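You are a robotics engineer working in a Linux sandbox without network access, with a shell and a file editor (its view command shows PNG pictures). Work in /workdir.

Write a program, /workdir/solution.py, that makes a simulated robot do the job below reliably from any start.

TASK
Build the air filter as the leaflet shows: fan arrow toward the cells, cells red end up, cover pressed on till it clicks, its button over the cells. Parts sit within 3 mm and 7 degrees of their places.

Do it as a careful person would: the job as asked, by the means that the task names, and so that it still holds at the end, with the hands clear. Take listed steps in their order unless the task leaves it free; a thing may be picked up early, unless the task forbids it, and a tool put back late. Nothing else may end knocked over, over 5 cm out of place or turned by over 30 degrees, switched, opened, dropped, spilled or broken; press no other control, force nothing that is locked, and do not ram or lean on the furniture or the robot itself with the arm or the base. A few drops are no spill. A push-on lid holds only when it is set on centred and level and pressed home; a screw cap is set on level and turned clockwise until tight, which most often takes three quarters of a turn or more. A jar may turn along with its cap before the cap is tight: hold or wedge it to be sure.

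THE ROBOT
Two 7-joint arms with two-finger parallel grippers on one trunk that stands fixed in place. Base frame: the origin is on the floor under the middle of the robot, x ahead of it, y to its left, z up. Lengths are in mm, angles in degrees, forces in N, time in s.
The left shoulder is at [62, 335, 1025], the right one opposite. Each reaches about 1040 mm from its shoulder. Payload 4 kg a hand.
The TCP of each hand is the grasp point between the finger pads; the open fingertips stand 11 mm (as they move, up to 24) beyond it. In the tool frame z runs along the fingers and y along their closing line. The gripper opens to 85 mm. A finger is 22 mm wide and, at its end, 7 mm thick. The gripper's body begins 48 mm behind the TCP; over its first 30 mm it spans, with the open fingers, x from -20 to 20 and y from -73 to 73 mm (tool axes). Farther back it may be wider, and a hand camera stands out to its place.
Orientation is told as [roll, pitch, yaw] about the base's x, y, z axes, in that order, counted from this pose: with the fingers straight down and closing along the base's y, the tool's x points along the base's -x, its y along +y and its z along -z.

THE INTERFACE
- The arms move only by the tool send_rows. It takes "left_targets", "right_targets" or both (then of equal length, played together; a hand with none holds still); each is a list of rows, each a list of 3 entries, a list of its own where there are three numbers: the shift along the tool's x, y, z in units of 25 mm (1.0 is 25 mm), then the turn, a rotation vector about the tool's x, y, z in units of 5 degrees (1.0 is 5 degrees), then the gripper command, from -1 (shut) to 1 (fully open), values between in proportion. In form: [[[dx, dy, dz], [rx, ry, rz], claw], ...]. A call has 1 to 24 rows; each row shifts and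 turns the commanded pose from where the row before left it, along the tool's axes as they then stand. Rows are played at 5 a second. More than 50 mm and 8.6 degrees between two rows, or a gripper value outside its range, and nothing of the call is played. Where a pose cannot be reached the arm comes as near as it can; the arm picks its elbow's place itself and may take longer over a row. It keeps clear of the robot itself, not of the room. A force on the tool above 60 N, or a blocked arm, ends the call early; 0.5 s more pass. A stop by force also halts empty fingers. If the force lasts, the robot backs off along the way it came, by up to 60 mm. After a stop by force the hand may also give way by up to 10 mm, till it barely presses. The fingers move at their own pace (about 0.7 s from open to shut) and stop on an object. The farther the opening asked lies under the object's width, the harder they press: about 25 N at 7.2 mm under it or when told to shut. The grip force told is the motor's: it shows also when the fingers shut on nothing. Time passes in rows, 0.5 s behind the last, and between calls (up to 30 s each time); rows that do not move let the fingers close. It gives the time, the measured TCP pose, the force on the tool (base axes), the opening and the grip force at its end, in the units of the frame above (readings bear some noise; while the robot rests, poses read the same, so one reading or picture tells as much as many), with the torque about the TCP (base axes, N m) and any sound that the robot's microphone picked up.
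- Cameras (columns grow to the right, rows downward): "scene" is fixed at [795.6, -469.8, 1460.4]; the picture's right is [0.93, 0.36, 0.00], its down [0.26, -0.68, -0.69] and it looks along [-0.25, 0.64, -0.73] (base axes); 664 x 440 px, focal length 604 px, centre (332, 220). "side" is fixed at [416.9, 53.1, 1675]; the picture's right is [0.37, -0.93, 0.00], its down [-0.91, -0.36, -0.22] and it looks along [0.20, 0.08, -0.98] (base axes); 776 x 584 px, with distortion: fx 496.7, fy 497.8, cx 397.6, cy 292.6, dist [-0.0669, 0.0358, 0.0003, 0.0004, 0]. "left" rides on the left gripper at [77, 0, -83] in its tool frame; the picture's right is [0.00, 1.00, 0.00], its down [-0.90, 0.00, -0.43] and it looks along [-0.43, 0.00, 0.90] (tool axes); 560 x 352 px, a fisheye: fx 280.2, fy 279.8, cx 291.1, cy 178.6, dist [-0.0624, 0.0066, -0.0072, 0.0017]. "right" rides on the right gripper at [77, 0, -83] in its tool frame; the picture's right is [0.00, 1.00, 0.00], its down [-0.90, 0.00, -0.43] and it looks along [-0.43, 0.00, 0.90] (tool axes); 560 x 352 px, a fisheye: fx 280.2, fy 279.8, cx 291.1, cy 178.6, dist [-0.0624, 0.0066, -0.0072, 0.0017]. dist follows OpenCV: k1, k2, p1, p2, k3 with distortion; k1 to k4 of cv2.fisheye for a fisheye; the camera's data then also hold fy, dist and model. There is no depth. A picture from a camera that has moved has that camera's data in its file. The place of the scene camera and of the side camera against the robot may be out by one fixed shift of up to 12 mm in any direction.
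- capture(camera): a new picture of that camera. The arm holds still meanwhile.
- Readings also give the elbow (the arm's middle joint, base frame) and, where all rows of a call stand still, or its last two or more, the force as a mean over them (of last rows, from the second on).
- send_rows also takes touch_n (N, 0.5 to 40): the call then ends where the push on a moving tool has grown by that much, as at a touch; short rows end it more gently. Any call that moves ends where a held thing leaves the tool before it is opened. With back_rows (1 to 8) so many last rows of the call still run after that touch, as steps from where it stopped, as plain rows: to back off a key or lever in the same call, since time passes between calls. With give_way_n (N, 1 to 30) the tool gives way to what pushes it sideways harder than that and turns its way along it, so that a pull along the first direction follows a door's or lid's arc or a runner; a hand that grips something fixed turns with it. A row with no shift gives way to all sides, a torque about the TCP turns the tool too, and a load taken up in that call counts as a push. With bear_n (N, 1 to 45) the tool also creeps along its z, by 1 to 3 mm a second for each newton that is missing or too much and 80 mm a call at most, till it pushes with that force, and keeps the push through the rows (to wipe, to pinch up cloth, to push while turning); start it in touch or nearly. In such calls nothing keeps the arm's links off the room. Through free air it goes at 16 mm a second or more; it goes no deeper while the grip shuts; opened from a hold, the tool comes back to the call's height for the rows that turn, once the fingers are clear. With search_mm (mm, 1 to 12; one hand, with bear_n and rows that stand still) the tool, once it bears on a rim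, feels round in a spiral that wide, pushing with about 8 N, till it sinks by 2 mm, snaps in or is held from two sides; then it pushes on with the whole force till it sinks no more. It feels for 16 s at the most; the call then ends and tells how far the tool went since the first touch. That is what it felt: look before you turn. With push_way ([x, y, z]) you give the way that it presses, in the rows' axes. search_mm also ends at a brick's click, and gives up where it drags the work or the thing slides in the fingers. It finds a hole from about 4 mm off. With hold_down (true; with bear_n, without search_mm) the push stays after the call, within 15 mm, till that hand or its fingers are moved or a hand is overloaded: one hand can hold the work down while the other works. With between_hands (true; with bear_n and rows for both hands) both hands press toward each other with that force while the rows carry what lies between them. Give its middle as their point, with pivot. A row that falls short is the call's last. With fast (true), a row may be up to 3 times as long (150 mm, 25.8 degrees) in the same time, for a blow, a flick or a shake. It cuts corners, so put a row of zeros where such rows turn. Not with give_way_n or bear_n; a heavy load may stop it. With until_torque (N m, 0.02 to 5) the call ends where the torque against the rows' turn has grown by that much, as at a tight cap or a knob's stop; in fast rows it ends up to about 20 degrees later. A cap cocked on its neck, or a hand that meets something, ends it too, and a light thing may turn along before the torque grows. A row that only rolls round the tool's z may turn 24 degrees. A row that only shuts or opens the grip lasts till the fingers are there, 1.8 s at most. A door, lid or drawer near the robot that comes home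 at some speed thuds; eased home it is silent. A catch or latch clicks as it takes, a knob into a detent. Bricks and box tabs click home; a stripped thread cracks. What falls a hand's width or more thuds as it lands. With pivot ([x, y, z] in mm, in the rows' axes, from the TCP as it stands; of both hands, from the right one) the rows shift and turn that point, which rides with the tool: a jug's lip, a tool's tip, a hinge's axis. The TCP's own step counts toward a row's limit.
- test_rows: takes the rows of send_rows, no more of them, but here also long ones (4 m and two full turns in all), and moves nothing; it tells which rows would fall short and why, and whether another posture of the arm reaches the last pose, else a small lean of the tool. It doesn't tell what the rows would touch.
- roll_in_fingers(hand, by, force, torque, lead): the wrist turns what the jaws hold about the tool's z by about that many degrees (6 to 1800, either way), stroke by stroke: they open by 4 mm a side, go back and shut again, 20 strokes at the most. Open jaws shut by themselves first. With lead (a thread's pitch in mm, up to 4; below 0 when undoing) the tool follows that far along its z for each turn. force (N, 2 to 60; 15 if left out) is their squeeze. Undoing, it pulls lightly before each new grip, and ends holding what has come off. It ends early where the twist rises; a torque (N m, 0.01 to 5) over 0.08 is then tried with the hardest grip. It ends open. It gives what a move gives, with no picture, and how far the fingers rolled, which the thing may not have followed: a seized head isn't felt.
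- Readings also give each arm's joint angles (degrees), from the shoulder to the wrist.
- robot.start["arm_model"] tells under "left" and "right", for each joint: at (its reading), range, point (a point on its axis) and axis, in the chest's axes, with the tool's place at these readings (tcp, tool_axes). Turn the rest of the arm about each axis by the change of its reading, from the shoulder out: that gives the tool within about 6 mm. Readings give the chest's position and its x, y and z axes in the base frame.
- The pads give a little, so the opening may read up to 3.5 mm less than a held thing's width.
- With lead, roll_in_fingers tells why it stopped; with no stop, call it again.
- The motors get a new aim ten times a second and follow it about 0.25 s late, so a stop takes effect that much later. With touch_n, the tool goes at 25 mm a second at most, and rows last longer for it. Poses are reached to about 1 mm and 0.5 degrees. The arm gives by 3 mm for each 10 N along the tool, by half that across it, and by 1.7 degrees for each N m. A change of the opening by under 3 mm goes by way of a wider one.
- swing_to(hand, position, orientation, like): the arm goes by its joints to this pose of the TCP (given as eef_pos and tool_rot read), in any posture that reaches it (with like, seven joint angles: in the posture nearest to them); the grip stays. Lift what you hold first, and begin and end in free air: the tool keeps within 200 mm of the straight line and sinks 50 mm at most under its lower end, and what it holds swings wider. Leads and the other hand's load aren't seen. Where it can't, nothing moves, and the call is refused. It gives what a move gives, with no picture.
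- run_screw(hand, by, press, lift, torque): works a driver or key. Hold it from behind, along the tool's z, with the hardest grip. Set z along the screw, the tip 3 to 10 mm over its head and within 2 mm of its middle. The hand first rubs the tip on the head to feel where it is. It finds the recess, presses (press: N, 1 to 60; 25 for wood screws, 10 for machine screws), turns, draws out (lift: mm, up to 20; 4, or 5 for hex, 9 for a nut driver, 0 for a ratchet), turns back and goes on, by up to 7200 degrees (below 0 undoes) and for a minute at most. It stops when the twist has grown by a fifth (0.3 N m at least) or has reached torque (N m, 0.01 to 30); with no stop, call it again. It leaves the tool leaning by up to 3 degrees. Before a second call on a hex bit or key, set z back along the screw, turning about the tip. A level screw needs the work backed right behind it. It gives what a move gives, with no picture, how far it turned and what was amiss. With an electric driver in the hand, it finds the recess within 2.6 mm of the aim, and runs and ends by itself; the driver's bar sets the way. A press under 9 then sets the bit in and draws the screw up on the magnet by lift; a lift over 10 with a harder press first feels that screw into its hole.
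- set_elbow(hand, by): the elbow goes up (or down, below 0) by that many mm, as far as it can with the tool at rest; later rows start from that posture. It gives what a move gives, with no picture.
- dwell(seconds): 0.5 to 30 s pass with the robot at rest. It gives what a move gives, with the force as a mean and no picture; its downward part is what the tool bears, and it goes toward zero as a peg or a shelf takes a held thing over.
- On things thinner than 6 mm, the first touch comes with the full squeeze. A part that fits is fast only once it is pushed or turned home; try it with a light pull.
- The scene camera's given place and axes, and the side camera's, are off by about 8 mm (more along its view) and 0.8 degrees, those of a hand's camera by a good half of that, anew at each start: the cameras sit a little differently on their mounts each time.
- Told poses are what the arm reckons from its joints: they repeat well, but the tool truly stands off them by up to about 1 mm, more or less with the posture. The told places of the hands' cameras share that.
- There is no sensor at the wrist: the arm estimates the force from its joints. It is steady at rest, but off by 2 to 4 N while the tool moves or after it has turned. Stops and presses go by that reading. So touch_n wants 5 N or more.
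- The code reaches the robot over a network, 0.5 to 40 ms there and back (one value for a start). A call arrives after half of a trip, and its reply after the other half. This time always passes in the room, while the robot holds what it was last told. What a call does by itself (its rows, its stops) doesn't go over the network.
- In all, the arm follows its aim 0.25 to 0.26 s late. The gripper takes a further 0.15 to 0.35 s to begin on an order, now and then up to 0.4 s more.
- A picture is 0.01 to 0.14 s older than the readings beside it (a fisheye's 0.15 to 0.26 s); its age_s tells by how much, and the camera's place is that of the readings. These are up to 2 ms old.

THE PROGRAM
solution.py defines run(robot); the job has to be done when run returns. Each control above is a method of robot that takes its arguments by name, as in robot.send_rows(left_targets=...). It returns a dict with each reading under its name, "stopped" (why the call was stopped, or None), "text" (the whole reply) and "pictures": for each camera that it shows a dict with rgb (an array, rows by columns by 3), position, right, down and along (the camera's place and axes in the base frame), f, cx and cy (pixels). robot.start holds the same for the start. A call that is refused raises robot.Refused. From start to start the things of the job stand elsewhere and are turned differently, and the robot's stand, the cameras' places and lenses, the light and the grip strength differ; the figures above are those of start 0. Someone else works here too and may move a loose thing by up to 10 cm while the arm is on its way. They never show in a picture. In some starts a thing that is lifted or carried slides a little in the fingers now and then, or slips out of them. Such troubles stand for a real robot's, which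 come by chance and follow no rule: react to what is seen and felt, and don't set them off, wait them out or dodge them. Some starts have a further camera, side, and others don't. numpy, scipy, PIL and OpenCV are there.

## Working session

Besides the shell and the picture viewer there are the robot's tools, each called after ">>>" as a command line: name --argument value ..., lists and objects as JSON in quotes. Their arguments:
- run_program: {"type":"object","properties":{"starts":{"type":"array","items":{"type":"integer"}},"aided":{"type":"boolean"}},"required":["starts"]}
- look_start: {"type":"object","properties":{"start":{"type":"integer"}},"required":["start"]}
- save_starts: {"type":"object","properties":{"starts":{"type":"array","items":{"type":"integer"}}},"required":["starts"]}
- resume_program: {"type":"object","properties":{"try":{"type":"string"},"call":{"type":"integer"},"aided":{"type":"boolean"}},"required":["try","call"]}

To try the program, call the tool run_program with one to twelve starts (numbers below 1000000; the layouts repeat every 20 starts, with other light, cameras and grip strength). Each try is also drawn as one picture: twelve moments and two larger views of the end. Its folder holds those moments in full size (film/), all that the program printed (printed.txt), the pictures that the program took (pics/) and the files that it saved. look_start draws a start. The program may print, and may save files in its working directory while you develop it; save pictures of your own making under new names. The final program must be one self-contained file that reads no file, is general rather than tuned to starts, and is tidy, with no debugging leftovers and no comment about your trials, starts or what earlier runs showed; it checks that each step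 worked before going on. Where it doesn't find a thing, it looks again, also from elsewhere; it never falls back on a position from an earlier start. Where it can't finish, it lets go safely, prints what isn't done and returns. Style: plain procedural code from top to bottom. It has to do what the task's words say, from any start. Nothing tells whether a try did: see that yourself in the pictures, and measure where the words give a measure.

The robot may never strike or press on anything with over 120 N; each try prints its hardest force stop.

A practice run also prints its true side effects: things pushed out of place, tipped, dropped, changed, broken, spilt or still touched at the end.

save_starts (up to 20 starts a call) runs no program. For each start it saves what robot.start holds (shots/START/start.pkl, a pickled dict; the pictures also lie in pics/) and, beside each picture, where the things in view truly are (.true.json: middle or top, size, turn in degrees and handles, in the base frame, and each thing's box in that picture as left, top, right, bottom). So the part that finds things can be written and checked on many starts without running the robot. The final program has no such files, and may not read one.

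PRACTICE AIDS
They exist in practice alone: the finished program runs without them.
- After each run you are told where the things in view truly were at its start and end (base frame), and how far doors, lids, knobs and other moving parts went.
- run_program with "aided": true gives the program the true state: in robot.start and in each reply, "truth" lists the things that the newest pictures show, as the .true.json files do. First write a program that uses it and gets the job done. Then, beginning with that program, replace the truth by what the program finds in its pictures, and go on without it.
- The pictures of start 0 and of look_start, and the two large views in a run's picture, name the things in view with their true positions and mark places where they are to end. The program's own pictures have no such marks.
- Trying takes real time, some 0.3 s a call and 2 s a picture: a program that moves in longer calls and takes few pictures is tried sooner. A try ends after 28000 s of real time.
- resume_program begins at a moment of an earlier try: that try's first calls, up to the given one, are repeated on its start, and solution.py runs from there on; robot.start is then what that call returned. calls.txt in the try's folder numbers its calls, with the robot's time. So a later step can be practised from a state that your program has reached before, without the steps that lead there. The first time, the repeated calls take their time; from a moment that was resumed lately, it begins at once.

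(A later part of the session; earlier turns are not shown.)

```bash
cd /workdir; ls dev; wc -l dev/*.py; cat dev/build.sh; cat dev/motion.py dev/camera.py
```

```text
aided.py
base.py
build.sh
cal0.npy
calib0.py
cam.py
camera.py
camera_mat.py
collect.py
colours.pkl
debug.py
drop.py
inhand.pkl
layouts.py
motion.py
motion_old.py
off.py
plan.py
search.py
shape.py
sheet.py
t1.py
t10.py
t11.py
t12.py
t13.py
t14.py
t15.py
t16.py
t17.py
t18.py
t19.py
t2.py
t20.py
t21.py
t22.py
t23.py
t24.py
t25.py
t26.py
t27.py
t28.py
t29.py
t3.py
t30.py
t31.py
t32.py
t4.py
t5.py
t6.py
t7.py
t8.py
t9.py
task.py
vision.py
vision_old.py
xsec.py
   104 dev/aided.py
    36 dev/base.py
    58 dev/calib0.py
    30 dev/cam.py
   112 dev/camera.py
   129 dev/camera_mat.py
    29 dev/collect.py
    62 dev/debug.py
    19 dev/drop.py
    25 dev/layouts.py
   226 dev/motion.py
   204 dev/motion_old.py
    43 dev/off.py
   132 dev/plan.py
   162 dev/search.py
    21 dev/shape.py
    11 dev/sheet.py
    22 dev/t1.py
    52 dev/t10.py
    30 dev/t11.py
    14 dev/t12.py
    19 dev/t13.py
    23 dev/t14.py
    17 dev/t15.py
    14 dev/t16.py
    19 dev/t17.py
    21 dev/t18.py
    35 dev/t19.py
    17 dev/t2.py
    15 dev/t20.py
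    15 dev/t21.py
    17 dev/t22.py
     9 dev/t23.py
    37 dev/t24.py
     8 dev/t25.py
    10 dev/t26.py
    19 dev/t27.py
    21 dev/t28.py
     9 dev/t29.py
    14 dev/t3.py
    11 dev/t30.py
     6 dev/t31.py
    27 dev/t32.py
     9 dev/t4.py
    25 dev/t5.py
    35 dev/t6.py
    18 dev/t7.py
    45 dev/t8.py
    33 dev/t9.py
   242 dev/task.py
   326 dev/vision.py
   268 dev/vision_old.py
    39 dev/xsec.py
  2944 total
cd /workdir; cat dev/motion.py dev/camera.py dev/vision.py dev/search.py dev/plan.py dev/task.py "$@" > solution.py; python -c "import ast;ast.parse(open('solution.py').read())"; wc -l solution.py
"""Builds the air filter: finds the parts with the hand cameras, sets them into the housing and presses the cover on.

Poses are 4 x 4 matrices in the base frame (mm). A part's frame lies in its middle, with z up when it stands
upright and x toward the cells' end of the filter.
"""
import itertools

import cv2
import numpy as np
from numpy.linalg import inv, norm
from scipy.spatial.transform import Rotation

HANDS = ("left", "right")
SIZE = {"housing": (139, 54, 26), "dust filter": (12, 40, 40), "carbon block": (20, 40, 40),
        "fan": (15, 40, 40), "cell": (18, 18, 37), "cover": (139, 54, 31)}
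STEPS = [("dust filter", (-56.6, 0, 11)), ("carbon block", (-36.5, 0, 11)), ("carbon block", (-12.9, 0, 11)),
         ("fan", (8.6, 0, 11)), ("cell", (30.2, 0, 9.3)), ("cell", (53.0, 0, 9.3)), ("cover", (0, 0, 20.7))]
UPPER_ARM, FOREARM, HAND_LENGTH, REACH = 420.8, 314.4, 309.5, 724.0
LIFT = 62.0
S = {}  # what the program knows of the robot and the table


# ---------------------------------------------------------------- geometry

def turn(axis, degrees):
    T = np.eye(4)
    T[:3, :3] = Rotation.from_euler(axis, degrees, degrees=True).as_matrix()
    return T


def shift(x, y, z):
    T = np.eye(4)
    T[:3, 3] = x, y, z
    return T


def raised(T, height):
    return shift(0, 0, height) @ T


def apply(T, points):
    return np.asarray(points, float) @ T[:3, :3].T + T[:3, 3]


def rotation_vector(T):
    return Rotation.from_matrix(T[:3, :3]).as_rotvec(degrees=True)


def nudge(v):
    T = shift(*v[:3])
    T[:3, :3] = Rotation.from_rotvec(v[3:6], degrees=True).as_matrix()
    return T


def heading(T):
    return np.degrees(np.arctan2(-T[0, 1], T[1, 1]))


def slant(T):
    """Degrees between the pose's z axis and the vertical line."""
    return np.degrees(np.arccos(min(1, abs(T[2, 2]))))


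def differ(A, B):
    """Whether two poses lie farther apart than two sightings of one thing do."""
    return norm(A[:3, 3] - B[:3, 3]) > 8 or norm(rotation_vector(inv(A) @ B)) > 8


def wrap(degrees):
    return (degrees + 180) % 360 - 180


def tool_at(position, yaw, lean=0.0):
    return shift(*position) @ turn("z", yaw) @ turn("y", lean + 180)


def box_grid(low, high, count=5):
    return np.array(list(itertools.product(*np.linspace(low, high, count).T)))


def corners(kind, count=2):
    half = np.array(SIZE[kind]) / 2
    return box_grid(-half, half, count)


def top_of(part):
    return apply(part["pose"], corners(part["kind"]))[:, 2].max()


# ---------------------------------------------------------------- moving the arms

def tool(hand):
    """The hand's pose; its offset makes both arms agree on the table's height."""
    told = shift(*S["readings"][hand + "_eef_pos"]) @ turn("xyz", S["readings"][hand + "_tool_rot"]) @ turn("y", 180)
    return raised(told, S["offset"][hand])


def opening(hand):
    return S["readings"][hand + "_width"]


def fingertip(width):
    """How far the fingertips stand beyond the TCP at that opening."""
    return np.interp(width, [19, 41, 56, 70, 85], [24.2, 22.7, 20.2, 16.5, 11.2])


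def posture(hand, T):
    """Shoulder-to-wrist distance, wrist bend and wrist twist (0 to 360) with the elbow on top."""
    arm = T[:3, 3] - HAND_LENGTH * T[:3, 2] - S["shoulder"][hand]
    reach = norm(arm)
    along = arm / reach
    up = np.array([0, 0, 1.0]) - along * along[2]
    cosine = min(1, max(-1, (reach ** 2 + FOREARM ** 2 - UPPER_ARM ** 2) / (2 * reach * FOREARM)))
    x, y, z = (cosine * along - np.sqrt(1 - cosine ** 2) * up / norm(up)) @ T[:3, :3]
    return reach, np.degrees(np.arctan2(np.hypot(x, y), z)), np.degrees(np.arctan2(y, -x)) % 360


def in_reach(hand, T, slack=0.0):
    reach, bend, twist = posture(hand, T)
    return 270 < reach < REACH + slack and 18 - slack < bend < 110 + slack / 2 and abs(twist - 180) < 164 + slack


def pulled_in(hand, T, reach=REACH):
    """The pose moved level toward the shoulder as far as it takes to reach it."""
    arm = T[:3, 3] - HAND_LENGTH * T[:3, 2] - S["shoulder"][hand]
    level = norm(arm[:2])
    excess = max(0.0, level - np.sqrt(reach ** 2 - arm[2] ** 2))
    return shift(*(-excess * arm[:2] / level), 0) @ T


def bearing(hand, position):
    return np.degrees(np.arctan2(*(position - S["shoulder"][hand])[1::-1]))


def facing(hand, position, twist, lean=0.0):
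    """A tool pose at that position, with about that wrist twist."""
    return tool_at(position, bearing(hand, position) - twist, lean)


def between(A, B, swing, step):
    """Poses from A to B that turn by swing degrees about the vertical."""
    rest = rotation_vector(inv(A) @ turn("z", -swing) @ B)
    way = B[:3, 3] - A[:3, 3]
    count = int(max(1, np.ceil(norm(way) / step), np.ceil((abs(swing) + norm(rest)) / 8)))
    poses = []
    for t in np.arange(1, count + 1) / count:
        T = turn("z", swing * t) @ A @ nudge(np.r_[0, 0, 0, rest * t])
        T[:3, 3] = A[:3, 3] + way * t
        poses.append(T)
    return poses


def play(hand, poses, **options):
    """Sends the hand through the poses; False if it was stopped on the way."""
    for first in range(0, len(poses), 24):
        rows = []
        for T in poses[first:first + 24]:
            step = inv(S["aim"][hand]) @ T
            rows.append([(step[:3, 3] / 25).round(5).tolist(), (rotation_vector(step) / 5).round(5).tolist(), S["claw"][hand]])
            S["aim"][hand] = T
        reply = S["robot"].send_rows(**{hand + "_targets": rows}, **options)
        S["readings"].update(reply)
        S["clicked"] |= any("heard" in line and ("snap" in line or "click" in line) for line in reply["text"].splitlines())
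        if reply["stopped"] or "out of reach" in reply["text"]:
            S["aim"][hand] = tool(hand)
            return False
    return True


def move(hand, T, step=20.0, rest=0, **options):
    A = S["aim"][hand]
    return play(hand, between(A, T, wrap(heading(T) - heading(A)), step) + [T] * rest, **options)


def travel(hand, T, step=35.0):
    """Moves through free air, turning the way round that the wrist allows, and comes to rest."""
    A = S["aim"][hand]
    twist = 180 + S["readings"][hand + "_joint angles"][6] * (1 if hand == "left" else -1)
    swing = twist - posture(hand, T)[2] + bearing(hand, T[:3, 3]) - bearing(hand, A[:3, 3])
    swing += wrap(heading(T) - heading(A) - swing)
    if abs(swing) < 40:
        poses = between(A, T, swing, step)
    else:
        B, C = (pulled_in(hand, tool_at(P[:3, 3] + (0, 0, min(slant(P), 30)), heading(P)), REACH - 25) for P in (A, T))
        poses = between(A, B, 0, step) + between(B, C, swing, step) + between(C, T, 0, step)
    arrived = play(hand, poses + [T] * 3)
    S["aim"][hand] = tool(hand)
    return arrived


def set_opening(hand, width):
    S["claw"][hand] = float(np.clip(width / 42.5 - 1, -1, 1))
    play(hand, [S["aim"][hand]])


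def settle(hand, T, points):
    """Corrects the aim until those points of the tool stand where they would with the tool at T."""
    for _ in range(6):
        if norm((apply(T, points) - apply(tool(hand), points))[:, :2], axis=1).max() < 0.4:
            break
        miss = inv(tool(hand)) @ T
        move(hand, S["aim"][hand] @ nudge(0.8 * np.r_[miss[:3, 3], rotation_vector(miss)]), rest=1)


def press(hand, newtons, rows, **options):
    """Bears straight down with that force."""
    play(hand, [S["aim"][hand]] * rows, bear_n=newtons, push_way=(-tool(hand)[2, :3]).tolist(), **options)
    S["aim"][hand] = tool(hand)


def rise(hand, height):
    """Lifts the hand straight up to that height of its TCP, if it is lower."""
    T = S["aim"][hand]
    return T[2, 3] >= height or move(hand, pulled_in(hand, raised(T, height - T[2, 3]), REACH + 5), step=12, rest=3)


def park(hand):
    spot = S["shoulder"][hand] * (1, 1.2, 1) + (330, 0, -15)
    if norm(spot - S["aim"][hand][:3, 3]) > 20:
        travel(hand, facing(hand, spot, np.clip(posture(hand, S["aim"][hand])[2], 40, 320)))


def free_hand(hand):
    """Opens the hand and takes the other one out of its way."""
    park(HANDS[hand == "left"])
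    S["claw"][hand] = 1.0


# ---------------------------------------------------------------- the hand cameras

HUES = {"teal": (180, 18, 0.16), "blue": (128, 16, 0.17), "red": (-6, 15, 0.2), "green": (-118, 18, 0.22),
        "orange": (-42, 9, 0.3), "yellow": (-78, 12, 0.4)}  # middle, half width, least strength
FINGER_OUTLINE = [((-11, 43, -24), (-11, 43, 9)), ((-9, 43, 11), (8, 43, 11)), ((9.3, 44, 10), (9.3, 48.5, 10)),
                  ((9.3, 44, 10), (9.3, 48.5, 10)), ((11, 49.5, 6), (11, 49.5, 1))]


def camera(view):
    return view["told"] @ S["mount"][view["hand"]]


def project(view, points):
    x, y, z = np.moveaxis(apply(inv(camera(view)), points), -1, 0)
    k = list(view["dist"]) + [0] * 5
    if view["fisheye"]:
        radius = np.hypot(x, y) + 1e-9
        t = np.minimum(np.arctan2(radius, z), 1.35)
        scale = t * np.polyval([k[3], k[2], k[1], k[0], 1], t * t) / radius
    else:
        z = np.maximum(z, 0.6 * np.hypot(x, y) + 1e-9)
        scale = np.polyval([k[4], k[1], k[0], 1], (x * x + y * y) / (z * z)) / z
    return (np.stack([x * scale, y * scale], -1) * view["focal"] + view["centre"]).astype(np.float32)


def sample(image, pixels):
    """Values of the image at an array of pixel positions; zero outside of it."""
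    flat = pixels.reshape(-1, 2)
    grid = np.resize(flat, (len(flat) // 256 + 1, 256, 2))
    values = cv2.remap(image, grid, None, cv2.INTER_LINEAR).reshape(-1, *image.shape[2:])
    return values[:len(flat)].reshape(pixels.shape[:-1] + image.shape[2:])


def ramp(x, zero, one):
    return np.clip((x - zero) / (one - zero), 0, 1)


def peak_offset(before, at, after):
    return 0.5 * (before - after) / np.minimum(before - 2 * at + after, -1e-9)


def blank(view, clear, points):
    cv2.fillConvexPoly(clear, np.int32(np.round(cv2.convexHull(project(view, points)))), 0)


def mask_gripper(view):
    """Marks the pixels that show the room, and neither the fingers nor the rim of the lens."""
    clear = np.zeros(view["image"].shape[:2], np.uint8)
    cv2.circle(clear, np.int32(view["centre"]).tolist(), int(view["focal"][0] * (0.98 if view["fisheye"] else 3)), 1, -1)
    tip, half = fingertip(view["opening"]), view["opening"] / 2
    for side, (low, high) in itertools.product((-1, 1), (((-11, half, tip - 38), (11, half + 7, tip)),
                                                         ((-8, half, tip - 50), (8, half + 14, tip - 5)),
                                                         ((-14, half + 4, -75), (15, half + 34, tip - 38)),
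                                                         ((-19, 0, -85), (19, 72, -52)))):
        blank(view, clear, apply(view["tool"], box_grid(low, high) * (1, side, 1)))
    view["clear"] = np.float32(cv2.erode(clear, np.ones((7, 7)), borderValue=0))


def without(view, part):
    """The view with a held part blanked out."""
    clear = view["clear"].copy()
    blank(view, clear, apply(part["pose"], 1.06 * corners(part["kind"], 5)))
    return dict(view, clear=clear)


def colour_maps(image):
    """For each pixel, how well it matches each colour of the parts."""
    logs = np.log(image + 20)
    chroma = logs[..., 0] - logs[..., 1] + 1j * (logs[..., 2] - logs[..., 1])
    hue, strength, light = np.angle(chroma, deg=True), np.abs(chroma), image.mean(2)
    light = light / np.clip(np.median(light[light > 45]), 100, 160)
    maps = {name: ramp(strength, least, least + 0.08) * ramp(np.abs(wrap(hue - middle)), width + 10, width)
            for name, (middle, width, least) in HUES.items()}
    maps["black"] = ramp(light, 0.8, 0.6) * ramp(strength, 0.22, 0.14)
    maps["white"] = ramp(light, 0.6, 1.1) * ramp(strength, 0.34, 0.26)
    return {name: np.float32(values) for name, values in maps.items()}


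def new_view(picture, hand, pose, width):
    told = raised(shift(*picture["position"]), S["offset"][hand])
    told[:3, :3] = Rotation.from_matrix(np.array([picture[k] for k in ("right", "down", "along")]).T).as_matrix()
    image = cv2.GaussianBlur(np.float32(picture["rgb"]), (0, 0), 0.7)
    view = dict(hand=hand, told=told, tool=pose, opening=width, image=image, colours=colour_maps(image),
                focal=(picture["f"], picture.get("fy", picture["f"])), centre=(picture["cx"], picture["cy"]),
                dist=picture.get("dist", ()), fisheye=picture.get("model") == "fisheye")
    mask_gripper(view)
    return view


def look(hand):
    return new_view(S["robot"].capture(camera=hand)["pictures"][hand], hand, tool(hand), opening(hand))


def calibrate_on_fingers(views):
    """Shifts the camera on its mount until the open fingers' outline lies on their dark shapes."""
    view = views[0]
    light = np.log(np.max([other["image"].mean(2) for other in views], 0) + 20)
    edges = np.vstack([line(a, b, 1.5) for a, b in FINGER_OUTLINE])[:, :6]
    edges = np.vstack([edges, edges * (1, -1, 1, -1, 1, -1)])
    points, best = apply(view["tool"], edges[:, :3]), np.zeros(3)
    along = project(view, apply(view["tool"], edges[:, :3] + edges[:, 3:])) - project(view, points)
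    outward = np.float32(along[:, ::-1] * (1, -1) / norm(along, axis=1)[:, None])
    for span, step, gap in ((18, 1.5, 3), (2, 0.4, 1.5), (0.4, 0.1, 1)):
        tries = best + box_grid([-span] * 3, [span] * 3, int(2 * span / step) + 1)
        pixels = project(view, points - (tries @ camera(view)[:3, :3].T)[:, None])
        contrast = sample(light, pixels + gap * outward) - sample(light, pixels - gap * outward)
        best = tries[np.argmax(np.tanh(2 * contrast).mean(1))]
    S["mount"][view["hand"]] = S["mount"][view["hand"]] @ shift(*best)
    for view in views:
        mask_gripper(view)
```

```bash
cd /workdir; cat dev/vision.py
```

```text
# ---------------------------------------------------------------- models of the parts

def line(a, b, spacing=3.0):
    """Rows for points along an edge: the point, the edge's direction and, if it is rounded, the way out from its axis."""
    a, way = np.array(a, float), np.subtract(b, a)
    length = norm(way)
    count = max(1, round(length / spacing))
    return np.c_[a + np.outer((np.arange(count) + 0.5) / count, way), np.tile(way / length, (count, 1)), np.zeros((count, 3))]


def loop(corners, z, spacing=3.0):
    corners = [(x, y, z) for x, y in corners]
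    return np.vstack([line(a, b, spacing) for a, b in zip(corners, corners[1:] + corners[:1])])


def rectangle(x0, x1, half, z, spacing=3.0):
    return loop([(x0, -half), (x1, -half), (x1, half), (x0, half)], z, spacing)


def ring(x, radius, z, count=16, rounding=0.0):
    a = np.arange(count) * 2 * np.pi / count
    c, s, one = np.cos(a), np.sin(a), np.ones(count)
    return np.c_[x + radius * c, radius * s, z * one, -s, c, 0 * one, rounding * c, rounding * s, rounding * np.sign(z) * one]


def box_edges(x, y, z0, z1, spacing, radius):
    """The twelve edges of a box, rounded by that radius."""
    posts = [line((i * x, j * y, z0), (i * x, j * y, z1), spacing) for i in (-1, 1) for j in (-1, 1)]
    edges = np.vstack([rectangle(-x, x, y, z0, spacing), rectangle(-x, x, y, z1, spacing)] + posts)
    edges[:, 6:] = radius * np.sign(edges[:, :3] - (0, 0, (z0 + z1) / 2)) * (edges[:, 3:6] == 0)
    return edges


def solid_box(low, high):
    """A convex solid, as rows of outward normal and distance."""
    return np.c_[np.vstack([np.eye(3), -np.eye(3)]), np.r_[high, -np.array(low)]]


def box_skin(half, inset=3):
    points = box_grid(inset - half, half - inset, 4)
    return np.unique([np.where(np.arange(3) == k, side * half, points) for k in range(3) for side in (-1, 1)], axis=0).reshape(-1, 3)[::3]


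def box_model(kind, colour, spacing, radius):
    half = np.array(SIZE[kind]) / 2
    return dict(edges=box_edges(*half[:2], -half[2], half[2], spacing, radius), solids=[solid_box(-half, half)],
                skin=[(colour, box_skin(half))])


def fan_model():
    model = box_model("fan", "blue", 3, 1.2)
    arrow = loop([(-5.5, -3.2), (-1.2, -3.2), (-1.2, -11.1), (6.2, 0), (-1.2, 11.1), (-1.2, 3.2), (-5.5, 3.2)], 20.4, 2)
    mouths = [ring(0, 17.7, x)[:, [2, 1, 0, 5, 4, 3, 6, 7, 8]] for x in (-7.5, 7.5)]
    points = model["skin"][0][1]
    frame = points[(norm(points[:, 1:], axis=1) > 20) & ((points[:, 2] < 20) | (np.abs(points[:, 1]) > 12))]
    return dict(model, edges=np.vstack([model["edges"], arrow] + mouths),
                skin=[("blue", frame), ("white", np.array([(1, y, 20.4) for y in (-5.5, -4.5, 4.5, 5.5)])),
                      ("blue", np.array([(-3, y, 20.2) for y in (-6.5, -5.5, 5.5, 6.5)]))])


def cover_model():
    model = box_model("cover", "white", 5, 0.9)
    return dict(model, edges=np.vstack([model["edges"], ring(44, 6.9, 15.6, 24), rectangle(-66.3, 66.3, 23.8, -15.5, 5)]),
                skin=model["skin"] + [("orange", ring(44, 3, 15.5, 6)[:, :3])])


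def cell_model():
    sides = np.c_[ring(0, 1, 0, 24)[:, :3], np.full(24, 9.0)]
    return dict(edges=np.vstack([ring(0, 8.8, -18.5, 16, 0.9), ring(0, 8.9, 11.7), ring(0, 8.8, 16.9, 16, 0.6), ring(0, 3.7, 18.55, 12)]),
                solids=[np.vstack([sides, (0, 0, 1, 16.9), (0, 0, -1, 18.5)])],
                skin=[("green", np.vstack([ring(0, 9.1, z, 12) for z in (-12, -4, 4)])[:, :3]),
                      ("red", np.vstack([ring(0, 6.3, 17.2, 8), ring(0, 9.1, 14.7, 12)])[:, :3])])


def housing_model():
    ledge, lip, sockets = 4.2, 11.7, (30.2, 53.1)
    walls = [((-65.5, 20.4, 0), (65.5, 23.5, lip)), ((-69.5, 20.4, -13), (69.5, 27, ledge)), ((20, 9.5, -13), (63, 21, 7))]
    walls += [((x0, -y1, z0), (x1, -y0, z1)) for (x0, y0, z0), (x1, y1, z1) in walls]
    ends = [((62.7, -23.5, 0), (65.5, 23.5, lip)), ((62.7, -27, -13), (69.5, 27, ledge))]
    ends += [((-x1, y0, z0), (-x0, y1, z1)) for (x0, y0, z0), (x1, y1, z1) in ends]
    inner = [((-69.5, -27, -13), (69.5, 27, -9.6)), ((16.8, -21, -13), (20.4, 21, 7)), ((39.8, -21, -13), (43.2, 21, 7))]
    edges = [box_edges(69.5, 27, -12, ledge, 4, 0), rectangle(-66, 66, 23.5, lip, 4), rectangle(-62.6, 62.6, 20.3, lip, 4),
             line((16.5, -20, 7.9), (16.5, 20, 7.9))]
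    edges += [rectangle(x - 9.5, x + 9.5, 9.5, 7.9) for x in sockets] + [ring(x, 5.2, -9.5, 12) for x in sockets]
    teal = [rectangle(-69.6, 69.6, 27.1, -5, 12), rectangle(-55, 8, 10, -8.9, 12), rectangle(-64, 64, 22, 12.5, 12)]
    return dict(edges=np.vstack(edges), solids=[solid_box(*box) for box in walls + ends + inner],
                skin=[("teal", np.vstack(teal)[:, :3]), ("yellow", np.vstack([ring(x, 2, -9.5, 4) for x in sockets])[:, :3])])


# Each model holds a part's edges, its convex solids and points of known colour, in the part's frame.
MODELS = {"housing": housing_model(), "dust filter": box_model("dust filter", "white", 3, 1.2), "fan": fan_model(),
          "carbon block": box_model("carbon block", "black", 3, 1.5), "cell": cell_model(), "cover": cover_model()}


def rebuild_housing():
    """Makes the housing's model show it with the parts that are in it."""
    model = housing_model()
    for kind, slot in S["placed"]:
        model["edges"] = np.vstack([model["edges"], MODELS[kind]["edges"] + np.r_[slot, np.zeros(6)]])
        model["solids"] += [np.c_[solid[:, :3], solid[:, 3] + solid[:, :3] @ slot] for solid in MODELS[kind]["solids"]]
        model["skin"] += [(colour, points + slot) for colour, points in MODELS[kind]["skin"]]
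    MODELS["housing"] = model


def clearance(points, parts):
    """Least distance from the points to the parts."""
    return min([(apply(inv(part["pose"]), points) @ solid[:, :3].T - solid[:, 3]).max(1).min()
                for part in parts for solid in MODELS[part["kind"]]["solids"]], default=np.inf)


# ---------------------------------------------------------------- fitting models to pictures

TOP_COLOURS = {"housing": ["teal"], "dust filter": ["white"], "carbon block": ["black"], "fan": ["blue"],
               "cell": ["red", "green"], "cover": ["white"]}


def unhidden(eye, points, parts):
    """Which of the points can be seen from the eye past the parts."""
    seen = np.ones(len(points), bool)
    for part in parts:
        starts, end = apply(inv(part["pose"]), points), apply(inv(part["pose"]), eye)
        for solid in MODELS[part["kind"]]["solids"]:
            near, far = starts @ solid[:, :3].T - solid[:, 3] + 0.2, solid[:, :3] @ end - solid[:, 3] + 0.2
            crossing = near / (near - far + 1e-9)
            enter = np.where(near > 0, np.where(far > 0, 2, crossing), 0).max(1)
            seen &= enter > np.where((near <= 0) & (far > 0), crossing, 1).min(1)
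    return seen


def in_sight(view, points, parts):
    """Which of the points the camera sees past the gripper and the parts."""
    return (sample(view["clear"], project(view, points)) > 0.99) & unhidden(camera(view)[:3, 3], points, parts)


def visible_edges(view, part, others):
    """The points of the part's edges and outline that the view shows, and their directions."""
    edges, eye = MODELS[part["kind"]]["edges"], apply(inv(part["pose"]), camera(view)[:3, 3])
    if part["kind"] == "cell" and norm(eye[:2]) > 12:
        flanks = np.arctan2(eye[1], eye[0]) + np.array([-1, 1]) * np.arccos(9 / norm(eye[:2]))
        edges = np.vstack([edges] + [line((x, y, -17), (x, y, 16)) for x, y in zip(9 * np.cos(flanks), 9 * np.sin(flanks))])
    points, ways, bulges = np.hsplit(edges[in_sight(view, apply(part["pose"], edges[:, :3]), [part] + others)], 3)
    across = np.cross(ways, points - eye)
    across /= norm(across, axis=1)[:, None] + 1e-9
    extent, radius = (across * bulges).sum(1), norm(bulges, axis=1) / np.sqrt(2)
    points = points - across * (extent - np.clip(extent, -radius, radius))[:, None]
    return apply(part["pose"], points), ways @ part["pose"][:3, :3].T


def edge_profiles(view, part, others, motions, reach):
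    """The picture's gradient across each visible edge point, and how many pixels each motion shifts that point."""
    points, ways = visible_edges(view, part, others)
    pixels = project(view, points)
    along = project(view, points + ways) - pixels
    along /= norm(along, axis=1)[:, None] + 1e-6
    across = along[:, ::-1] * np.float32([1, -1])
    slopes = np.array([((project(view, apply(T, points)) - pixels) * across).sum(1) for T in motions]).T
    steps = np.arange(-reach - 0.5, reach + 0.75, 0.5, dtype=np.float32)[:, None]
    strip = sum(sample(view["image"], (pixels + k * along)[:, None] + steps * across[:, None]) for k in (-1, 0, 1)) / 3
    gradient = norm(strip[:, 2:] - strip[:, :-2], axis=2) / (strip[:, 1:-1].mean(2) + 150) * 250
    return gradient, slopes


def strength(gradient):
    return gradient ** 2 / (gradient ** 2 + 36)


def nearest_edges(gradient, tolerance):
    """For each profile, the offset of the edge that best fits its middle, and that edge's weight."""
    offsets = (np.arange(1, gradient.shape[1] - 1) - (gradient.shape[1] - 1) / 2) / 2
    before, at, after = gradient[:, :-2], gradient[:, 1:-1], gradient[:, 2:]
    offsets = offsets + np.clip(peak_offset(before, at, after), -1, 1) / 2
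    weights = (at >= before) * (at > after) * strength(at) * np.exp(-(offsets / tolerance) ** 2 / 2)
    rows, best = np.arange(len(at)), weights.argmax(1)
    return offsets[rows, best], weights[rows, best]


def solve(slopes, offsets, weights, pull, spread):
    """Robust least squares step; pull is the way back to the prior, whose width is spread."""
    step = np.zeros(slopes.shape[1])
    for scale in (2.0, 1.0, 0.6, 0.6):
        w = weights / (1 + ((offsets - slopes @ step) / scale) ** 2)
        step = np.linalg.solve(slopes.T @ (slopes * w[:, None]) + np.diag(spread ** -2.0), slopes.T @ (w * offsets) + pull / spread ** 2)
    return step


def match_quality(part, views, others):
    """From 0 to 1: how well the part's edges and colours show in the views; and how many edge points were in sight."""
    gradient = np.vstack([edge_profiles(view, part, others, [np.eye(4)], 2)[0] for view in views])
    if len(gradient) < 12:
        return 0.0, 0
    shares = []
    for colour, skin in MODELS[part["kind"]]["skin"]:
        points = apply(part["pose"], skin)
        lit = unhidden(part["pose"][:3, 3] + (0, 0, 100), points, [part]) | (colour != "white")
        values = np.hstack([sample(view["colours"][colour], project(view, points))[lit & in_sight(view, points, [part] + others)]
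                            for view in views])
        shares.append((values.sum() + 0.7) / (len(values) + 1))
    return nearest_edges(gradient, 1.0)[1].mean() * np.prod(shares) ** (0.75 / len(shares)), len(gradient)


def fit(part, views, others, spread, axes=np.eye(3)):
    """The part moved onto its edges in the views, within about spread (mm and degrees) along and about the axes."""
    spread = np.array(spread, float)
    free, frame = np.eye(6)[spread > 0], shift(*part["pose"][:3, 3])
    frame[:3, :3], spread = axes, spread[spread > 0]
    part, total, random = dict(part), np.zeros(len(spread)), np.random.default_rng(0)
    for searching, reach in ((spread.max() > 1.5, 24 if spread.max() > 1.5 else 4), (False, 3), (False, 2)):
        frame[:3, 3] = part["pose"][:3, 3]
        motions = [frame @ nudge(v) @ inv(frame) for v in free]
        gradient, slopes = map(np.vstack, zip(*(edge_profiles(view, part, others, motions, reach) for view in views)))
        if len(gradient) < 12:
            return dict(part, quality=0.0, seen=0)
        if searching:
            step, profile = np.zeros(len(spread)), np.float32(strength(gradient / 1.5))
            keep = random.permutation(len(profile))[:400]
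            for width in (1.2, 0.5, 0.2):
                tries = np.vstack([step, step + width * spread * random.uniform(-1, 1, (300 * len(spread), len(spread)))])
                columns = np.clip(np.int32(2 * (tries @ slopes[keep].T + reach) + 0.5), 0, 4 * reach)
                step = tries[np.argmax(profile[keep, columns].mean(1) - 0.01 * ((tries / spread) ** 2).sum(1))]
        else:
            step = solve(slopes, *nearest_edges(gradient, reach / 2), -total, spread)
        total += step
        part["pose"] = frame @ nudge(step @ free) @ inv(frame) @ part["pose"]
    part["quality"], part["seen"] = match_quality(part, views, others)
    return part


def along_pleats(part, views):
    """The dust filter's pose, turned by a quarter if its pleats turn out to run along its y axis."""
    y, z = np.meshgrid(np.arange(-14, 14.1, 0.5), np.arange(-14, 14.1, 0.5))
    ripple = np.zeros(2)
    for view in views:
        side = np.sign(apply(inv(part["pose"]), camera(view)[:3, 3])[0])
        face = apply(part["pose"], np.dstack([np.full_like(y, 6 * side), y, z]))
        if sample(view["clear"], project(view, face)).mean() > 0.95:
            patch = sample(view["image"], project(view, face)).mean(2)
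            ripple += [abs(np.diff(patch.mean(axis)) @ np.exp(1j * np.pi * y[0, 1:] / 2)) for axis in (0, 1)]
    return part["pose"] @ turn("x", 90 if ripple[1] > 2 * ripple[0] + 15 else 0)


def level_grid(centre, half, step, height):
    x, y = np.meshgrid(*(centre[k] + np.arange(-half, half + step / 2, step) for k in (0, 1)))
    return np.dstack([x, y, np.full_like(x, height)])


def plan_maps(views, grid, colours):
    """On a level grid, averaged over the views: the match to the colours, and edges as numbers of doubled direction."""
    paint, edges, total = 0, 0, 0.15
    for view in views:
        pixels, way = project(view, grid), camera(view)[:3, 3] - grid
        weight = sample(view["clear"], pixels) * (way[..., 2] / norm(way, axis=2)) ** 2
        image = sample(view["image"], pixels)
        slope = cv2.Sobel(image, -1, 1, 0) + 1j * cv2.Sobel(image, -1, 0, 1)
        edges = edges + weight * (slope ** 2).sum(2) / ((np.abs(slope) ** 2).sum(2) + 80 ** 2)
        paint = paint + weight * sample(sum(view["colours"][name] for name in colours), pixels)
        total = total + weight
    return np.float32(paint / total), edges / total


def candidates(kind, rest, views, centre, half, count, level=0):
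    """The likeliest poses of a part that rests in that attitude, at that level over the table, found by its top face."""
    length, width, height = np.abs(rest[:3, :3]) @ SIZE[kind]
    round_top = kind == "cell" and height > 30
    top = {"housing": 20, "cover": height - 1, "cell": height - 1 if round_top else 10}.get(kind, height)
    grid = level_grid(centre, half, 2, S["table"] + level + top)
    paint, edges = plan_maps(views, grid, ["red"] if round_top and rest[2, 2] > 0 else TOP_COLOURS[kind])
    size = int(np.hypot(length, width) / 4) + 3
    offsets = np.add.outer(1j * np.arange(-size, size + 1), np.arange(-size, size + 1)) * 2
    yaws, scores = [0] if round_top else np.arange(0, 180, 4 if length > 100 else 10), []
    for yaw in yaws:
        spin = np.exp(1j * np.radians(yaw))
        x, y = (offsets / spin).real, (offsets / spin).imag
        inside = np.float32((np.abs(x) < length / 2 - 1) & (np.abs(y) < width / 2 - 1))
        score = cv2.filter2D(paint, -1, inside / inside.sum()).clip(0, 1)
        if round_top:
            scores.append(score - cv2.blur(paint, (25, 25)))
            continue
        aligned = np.float32((edges / spin ** 2).real)
        for u, v, a, b, sign in ((x, y, length, width, 1), (y, x, width, length, -1)):
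            for side in (-1, 1):
                kernel = np.float32(np.exp(-((u - side * a / 2) / 2) ** 2) * (np.abs(v) < b / 2))
                score = score * (cv2.filter2D(sign * aligned, -1, kernel / kernel.sum()).clip(0, 1) + 0.1) ** 0.35
        scores.append(score)
    best, yaw, found = np.max(scores, 0), np.argmax(scores, 0), []
    for _ in range(count):
        at = np.unravel_index(best.argmax(), best.shape)
        if best[at] > 0.03:
            place = shift(*grid[at][:2], S["table"] + level + height / 2)
            found.append(dict(kind=kind, pose=place @ turn("z", yaws[yaw[at]]) @ rest))
        cv2.circle(best, (int(at[1]), int(at[0])), 8, 0, -1)
    return found


def find_table(views):
    """Sets the table's height from the housing, whose colour the views share at one height only."""
    centre = np.mean([view["tool"][:3, 3] for view in views], 0)
    heights = centre[2] - np.arange(120, 400, 10)
    votes = [cv2.GaussianBlur(plan_maps(views, level_grid(centre, 402, 6, z), ["teal"])[0] ** 2, (0, 0), 4).max() for z in heights]
    fits = []
    for S["table"] in heights[np.argmax(votes)] - (20, 10, 0):
        fits += [fit(part, views, [], (4, 4, 7, 0, 0, 6)) for part in candidates("housing", np.eye(4), views, centre, 400, 1)]
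    if fits:
        S["table"] = max(fits, key=lambda part: part["quality"])["pose"][2, 3] - SIZE["housing"][2] / 2
    return bool(fits)


def adjust(views, parts, reaches):
    """Fits the cameras' mounts, the table's height and the standing parts' places together."""
    spread = np.r_[[2, 2, 2, 0.5, 0.5, 0.5] * 2, 3, [3, 3, 4] * len(parts)]
    for reach in reaches:
        rows = []
        for view, (k, part) in itertools.product(views, enumerate(parts)):
            eye, middle, first = camera(view), shift(*part["pose"][:3, 3]), 6 * HANDS.index(view["hand"])
            motions = [eye @ nudge(-v) @ inv(eye) for v in np.eye(6)] + [middle @ nudge(v) @ inv(middle) for v in np.eye(6)[[2, 0, 1, 5]]]
            gradient, slopes = edge_profiles(view, part, [other for other in parts if other is not part], motions, reach)
            row = np.zeros((len(slopes), len(spread)))
            row[:, np.r_[first:first + 6, 12, 13 + 3 * k:16 + 3 * k]] = slopes
            rows.append((row, *nearest_edges(gradient, reach / 2)))
        step = solve(*map(np.concatenate, zip(*rows)), 0 * spread, spread)
        for hand, v in zip(HANDS, step[:12].reshape(2, 6)):
            S["mount"][hand] = S["mount"][hand] @ nudge(v)
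        S["table"] += step[12]
        for part, (x, y, yaw) in zip(parts, step[13:].reshape(-1, 3)):
            part["pose"] = shift(*part["pose"][:3, 3] + (x, y, step[12])) @ turn("z", yaw) @ shift(*-part["pose"][:3, 3]) @ part["pose"]
```

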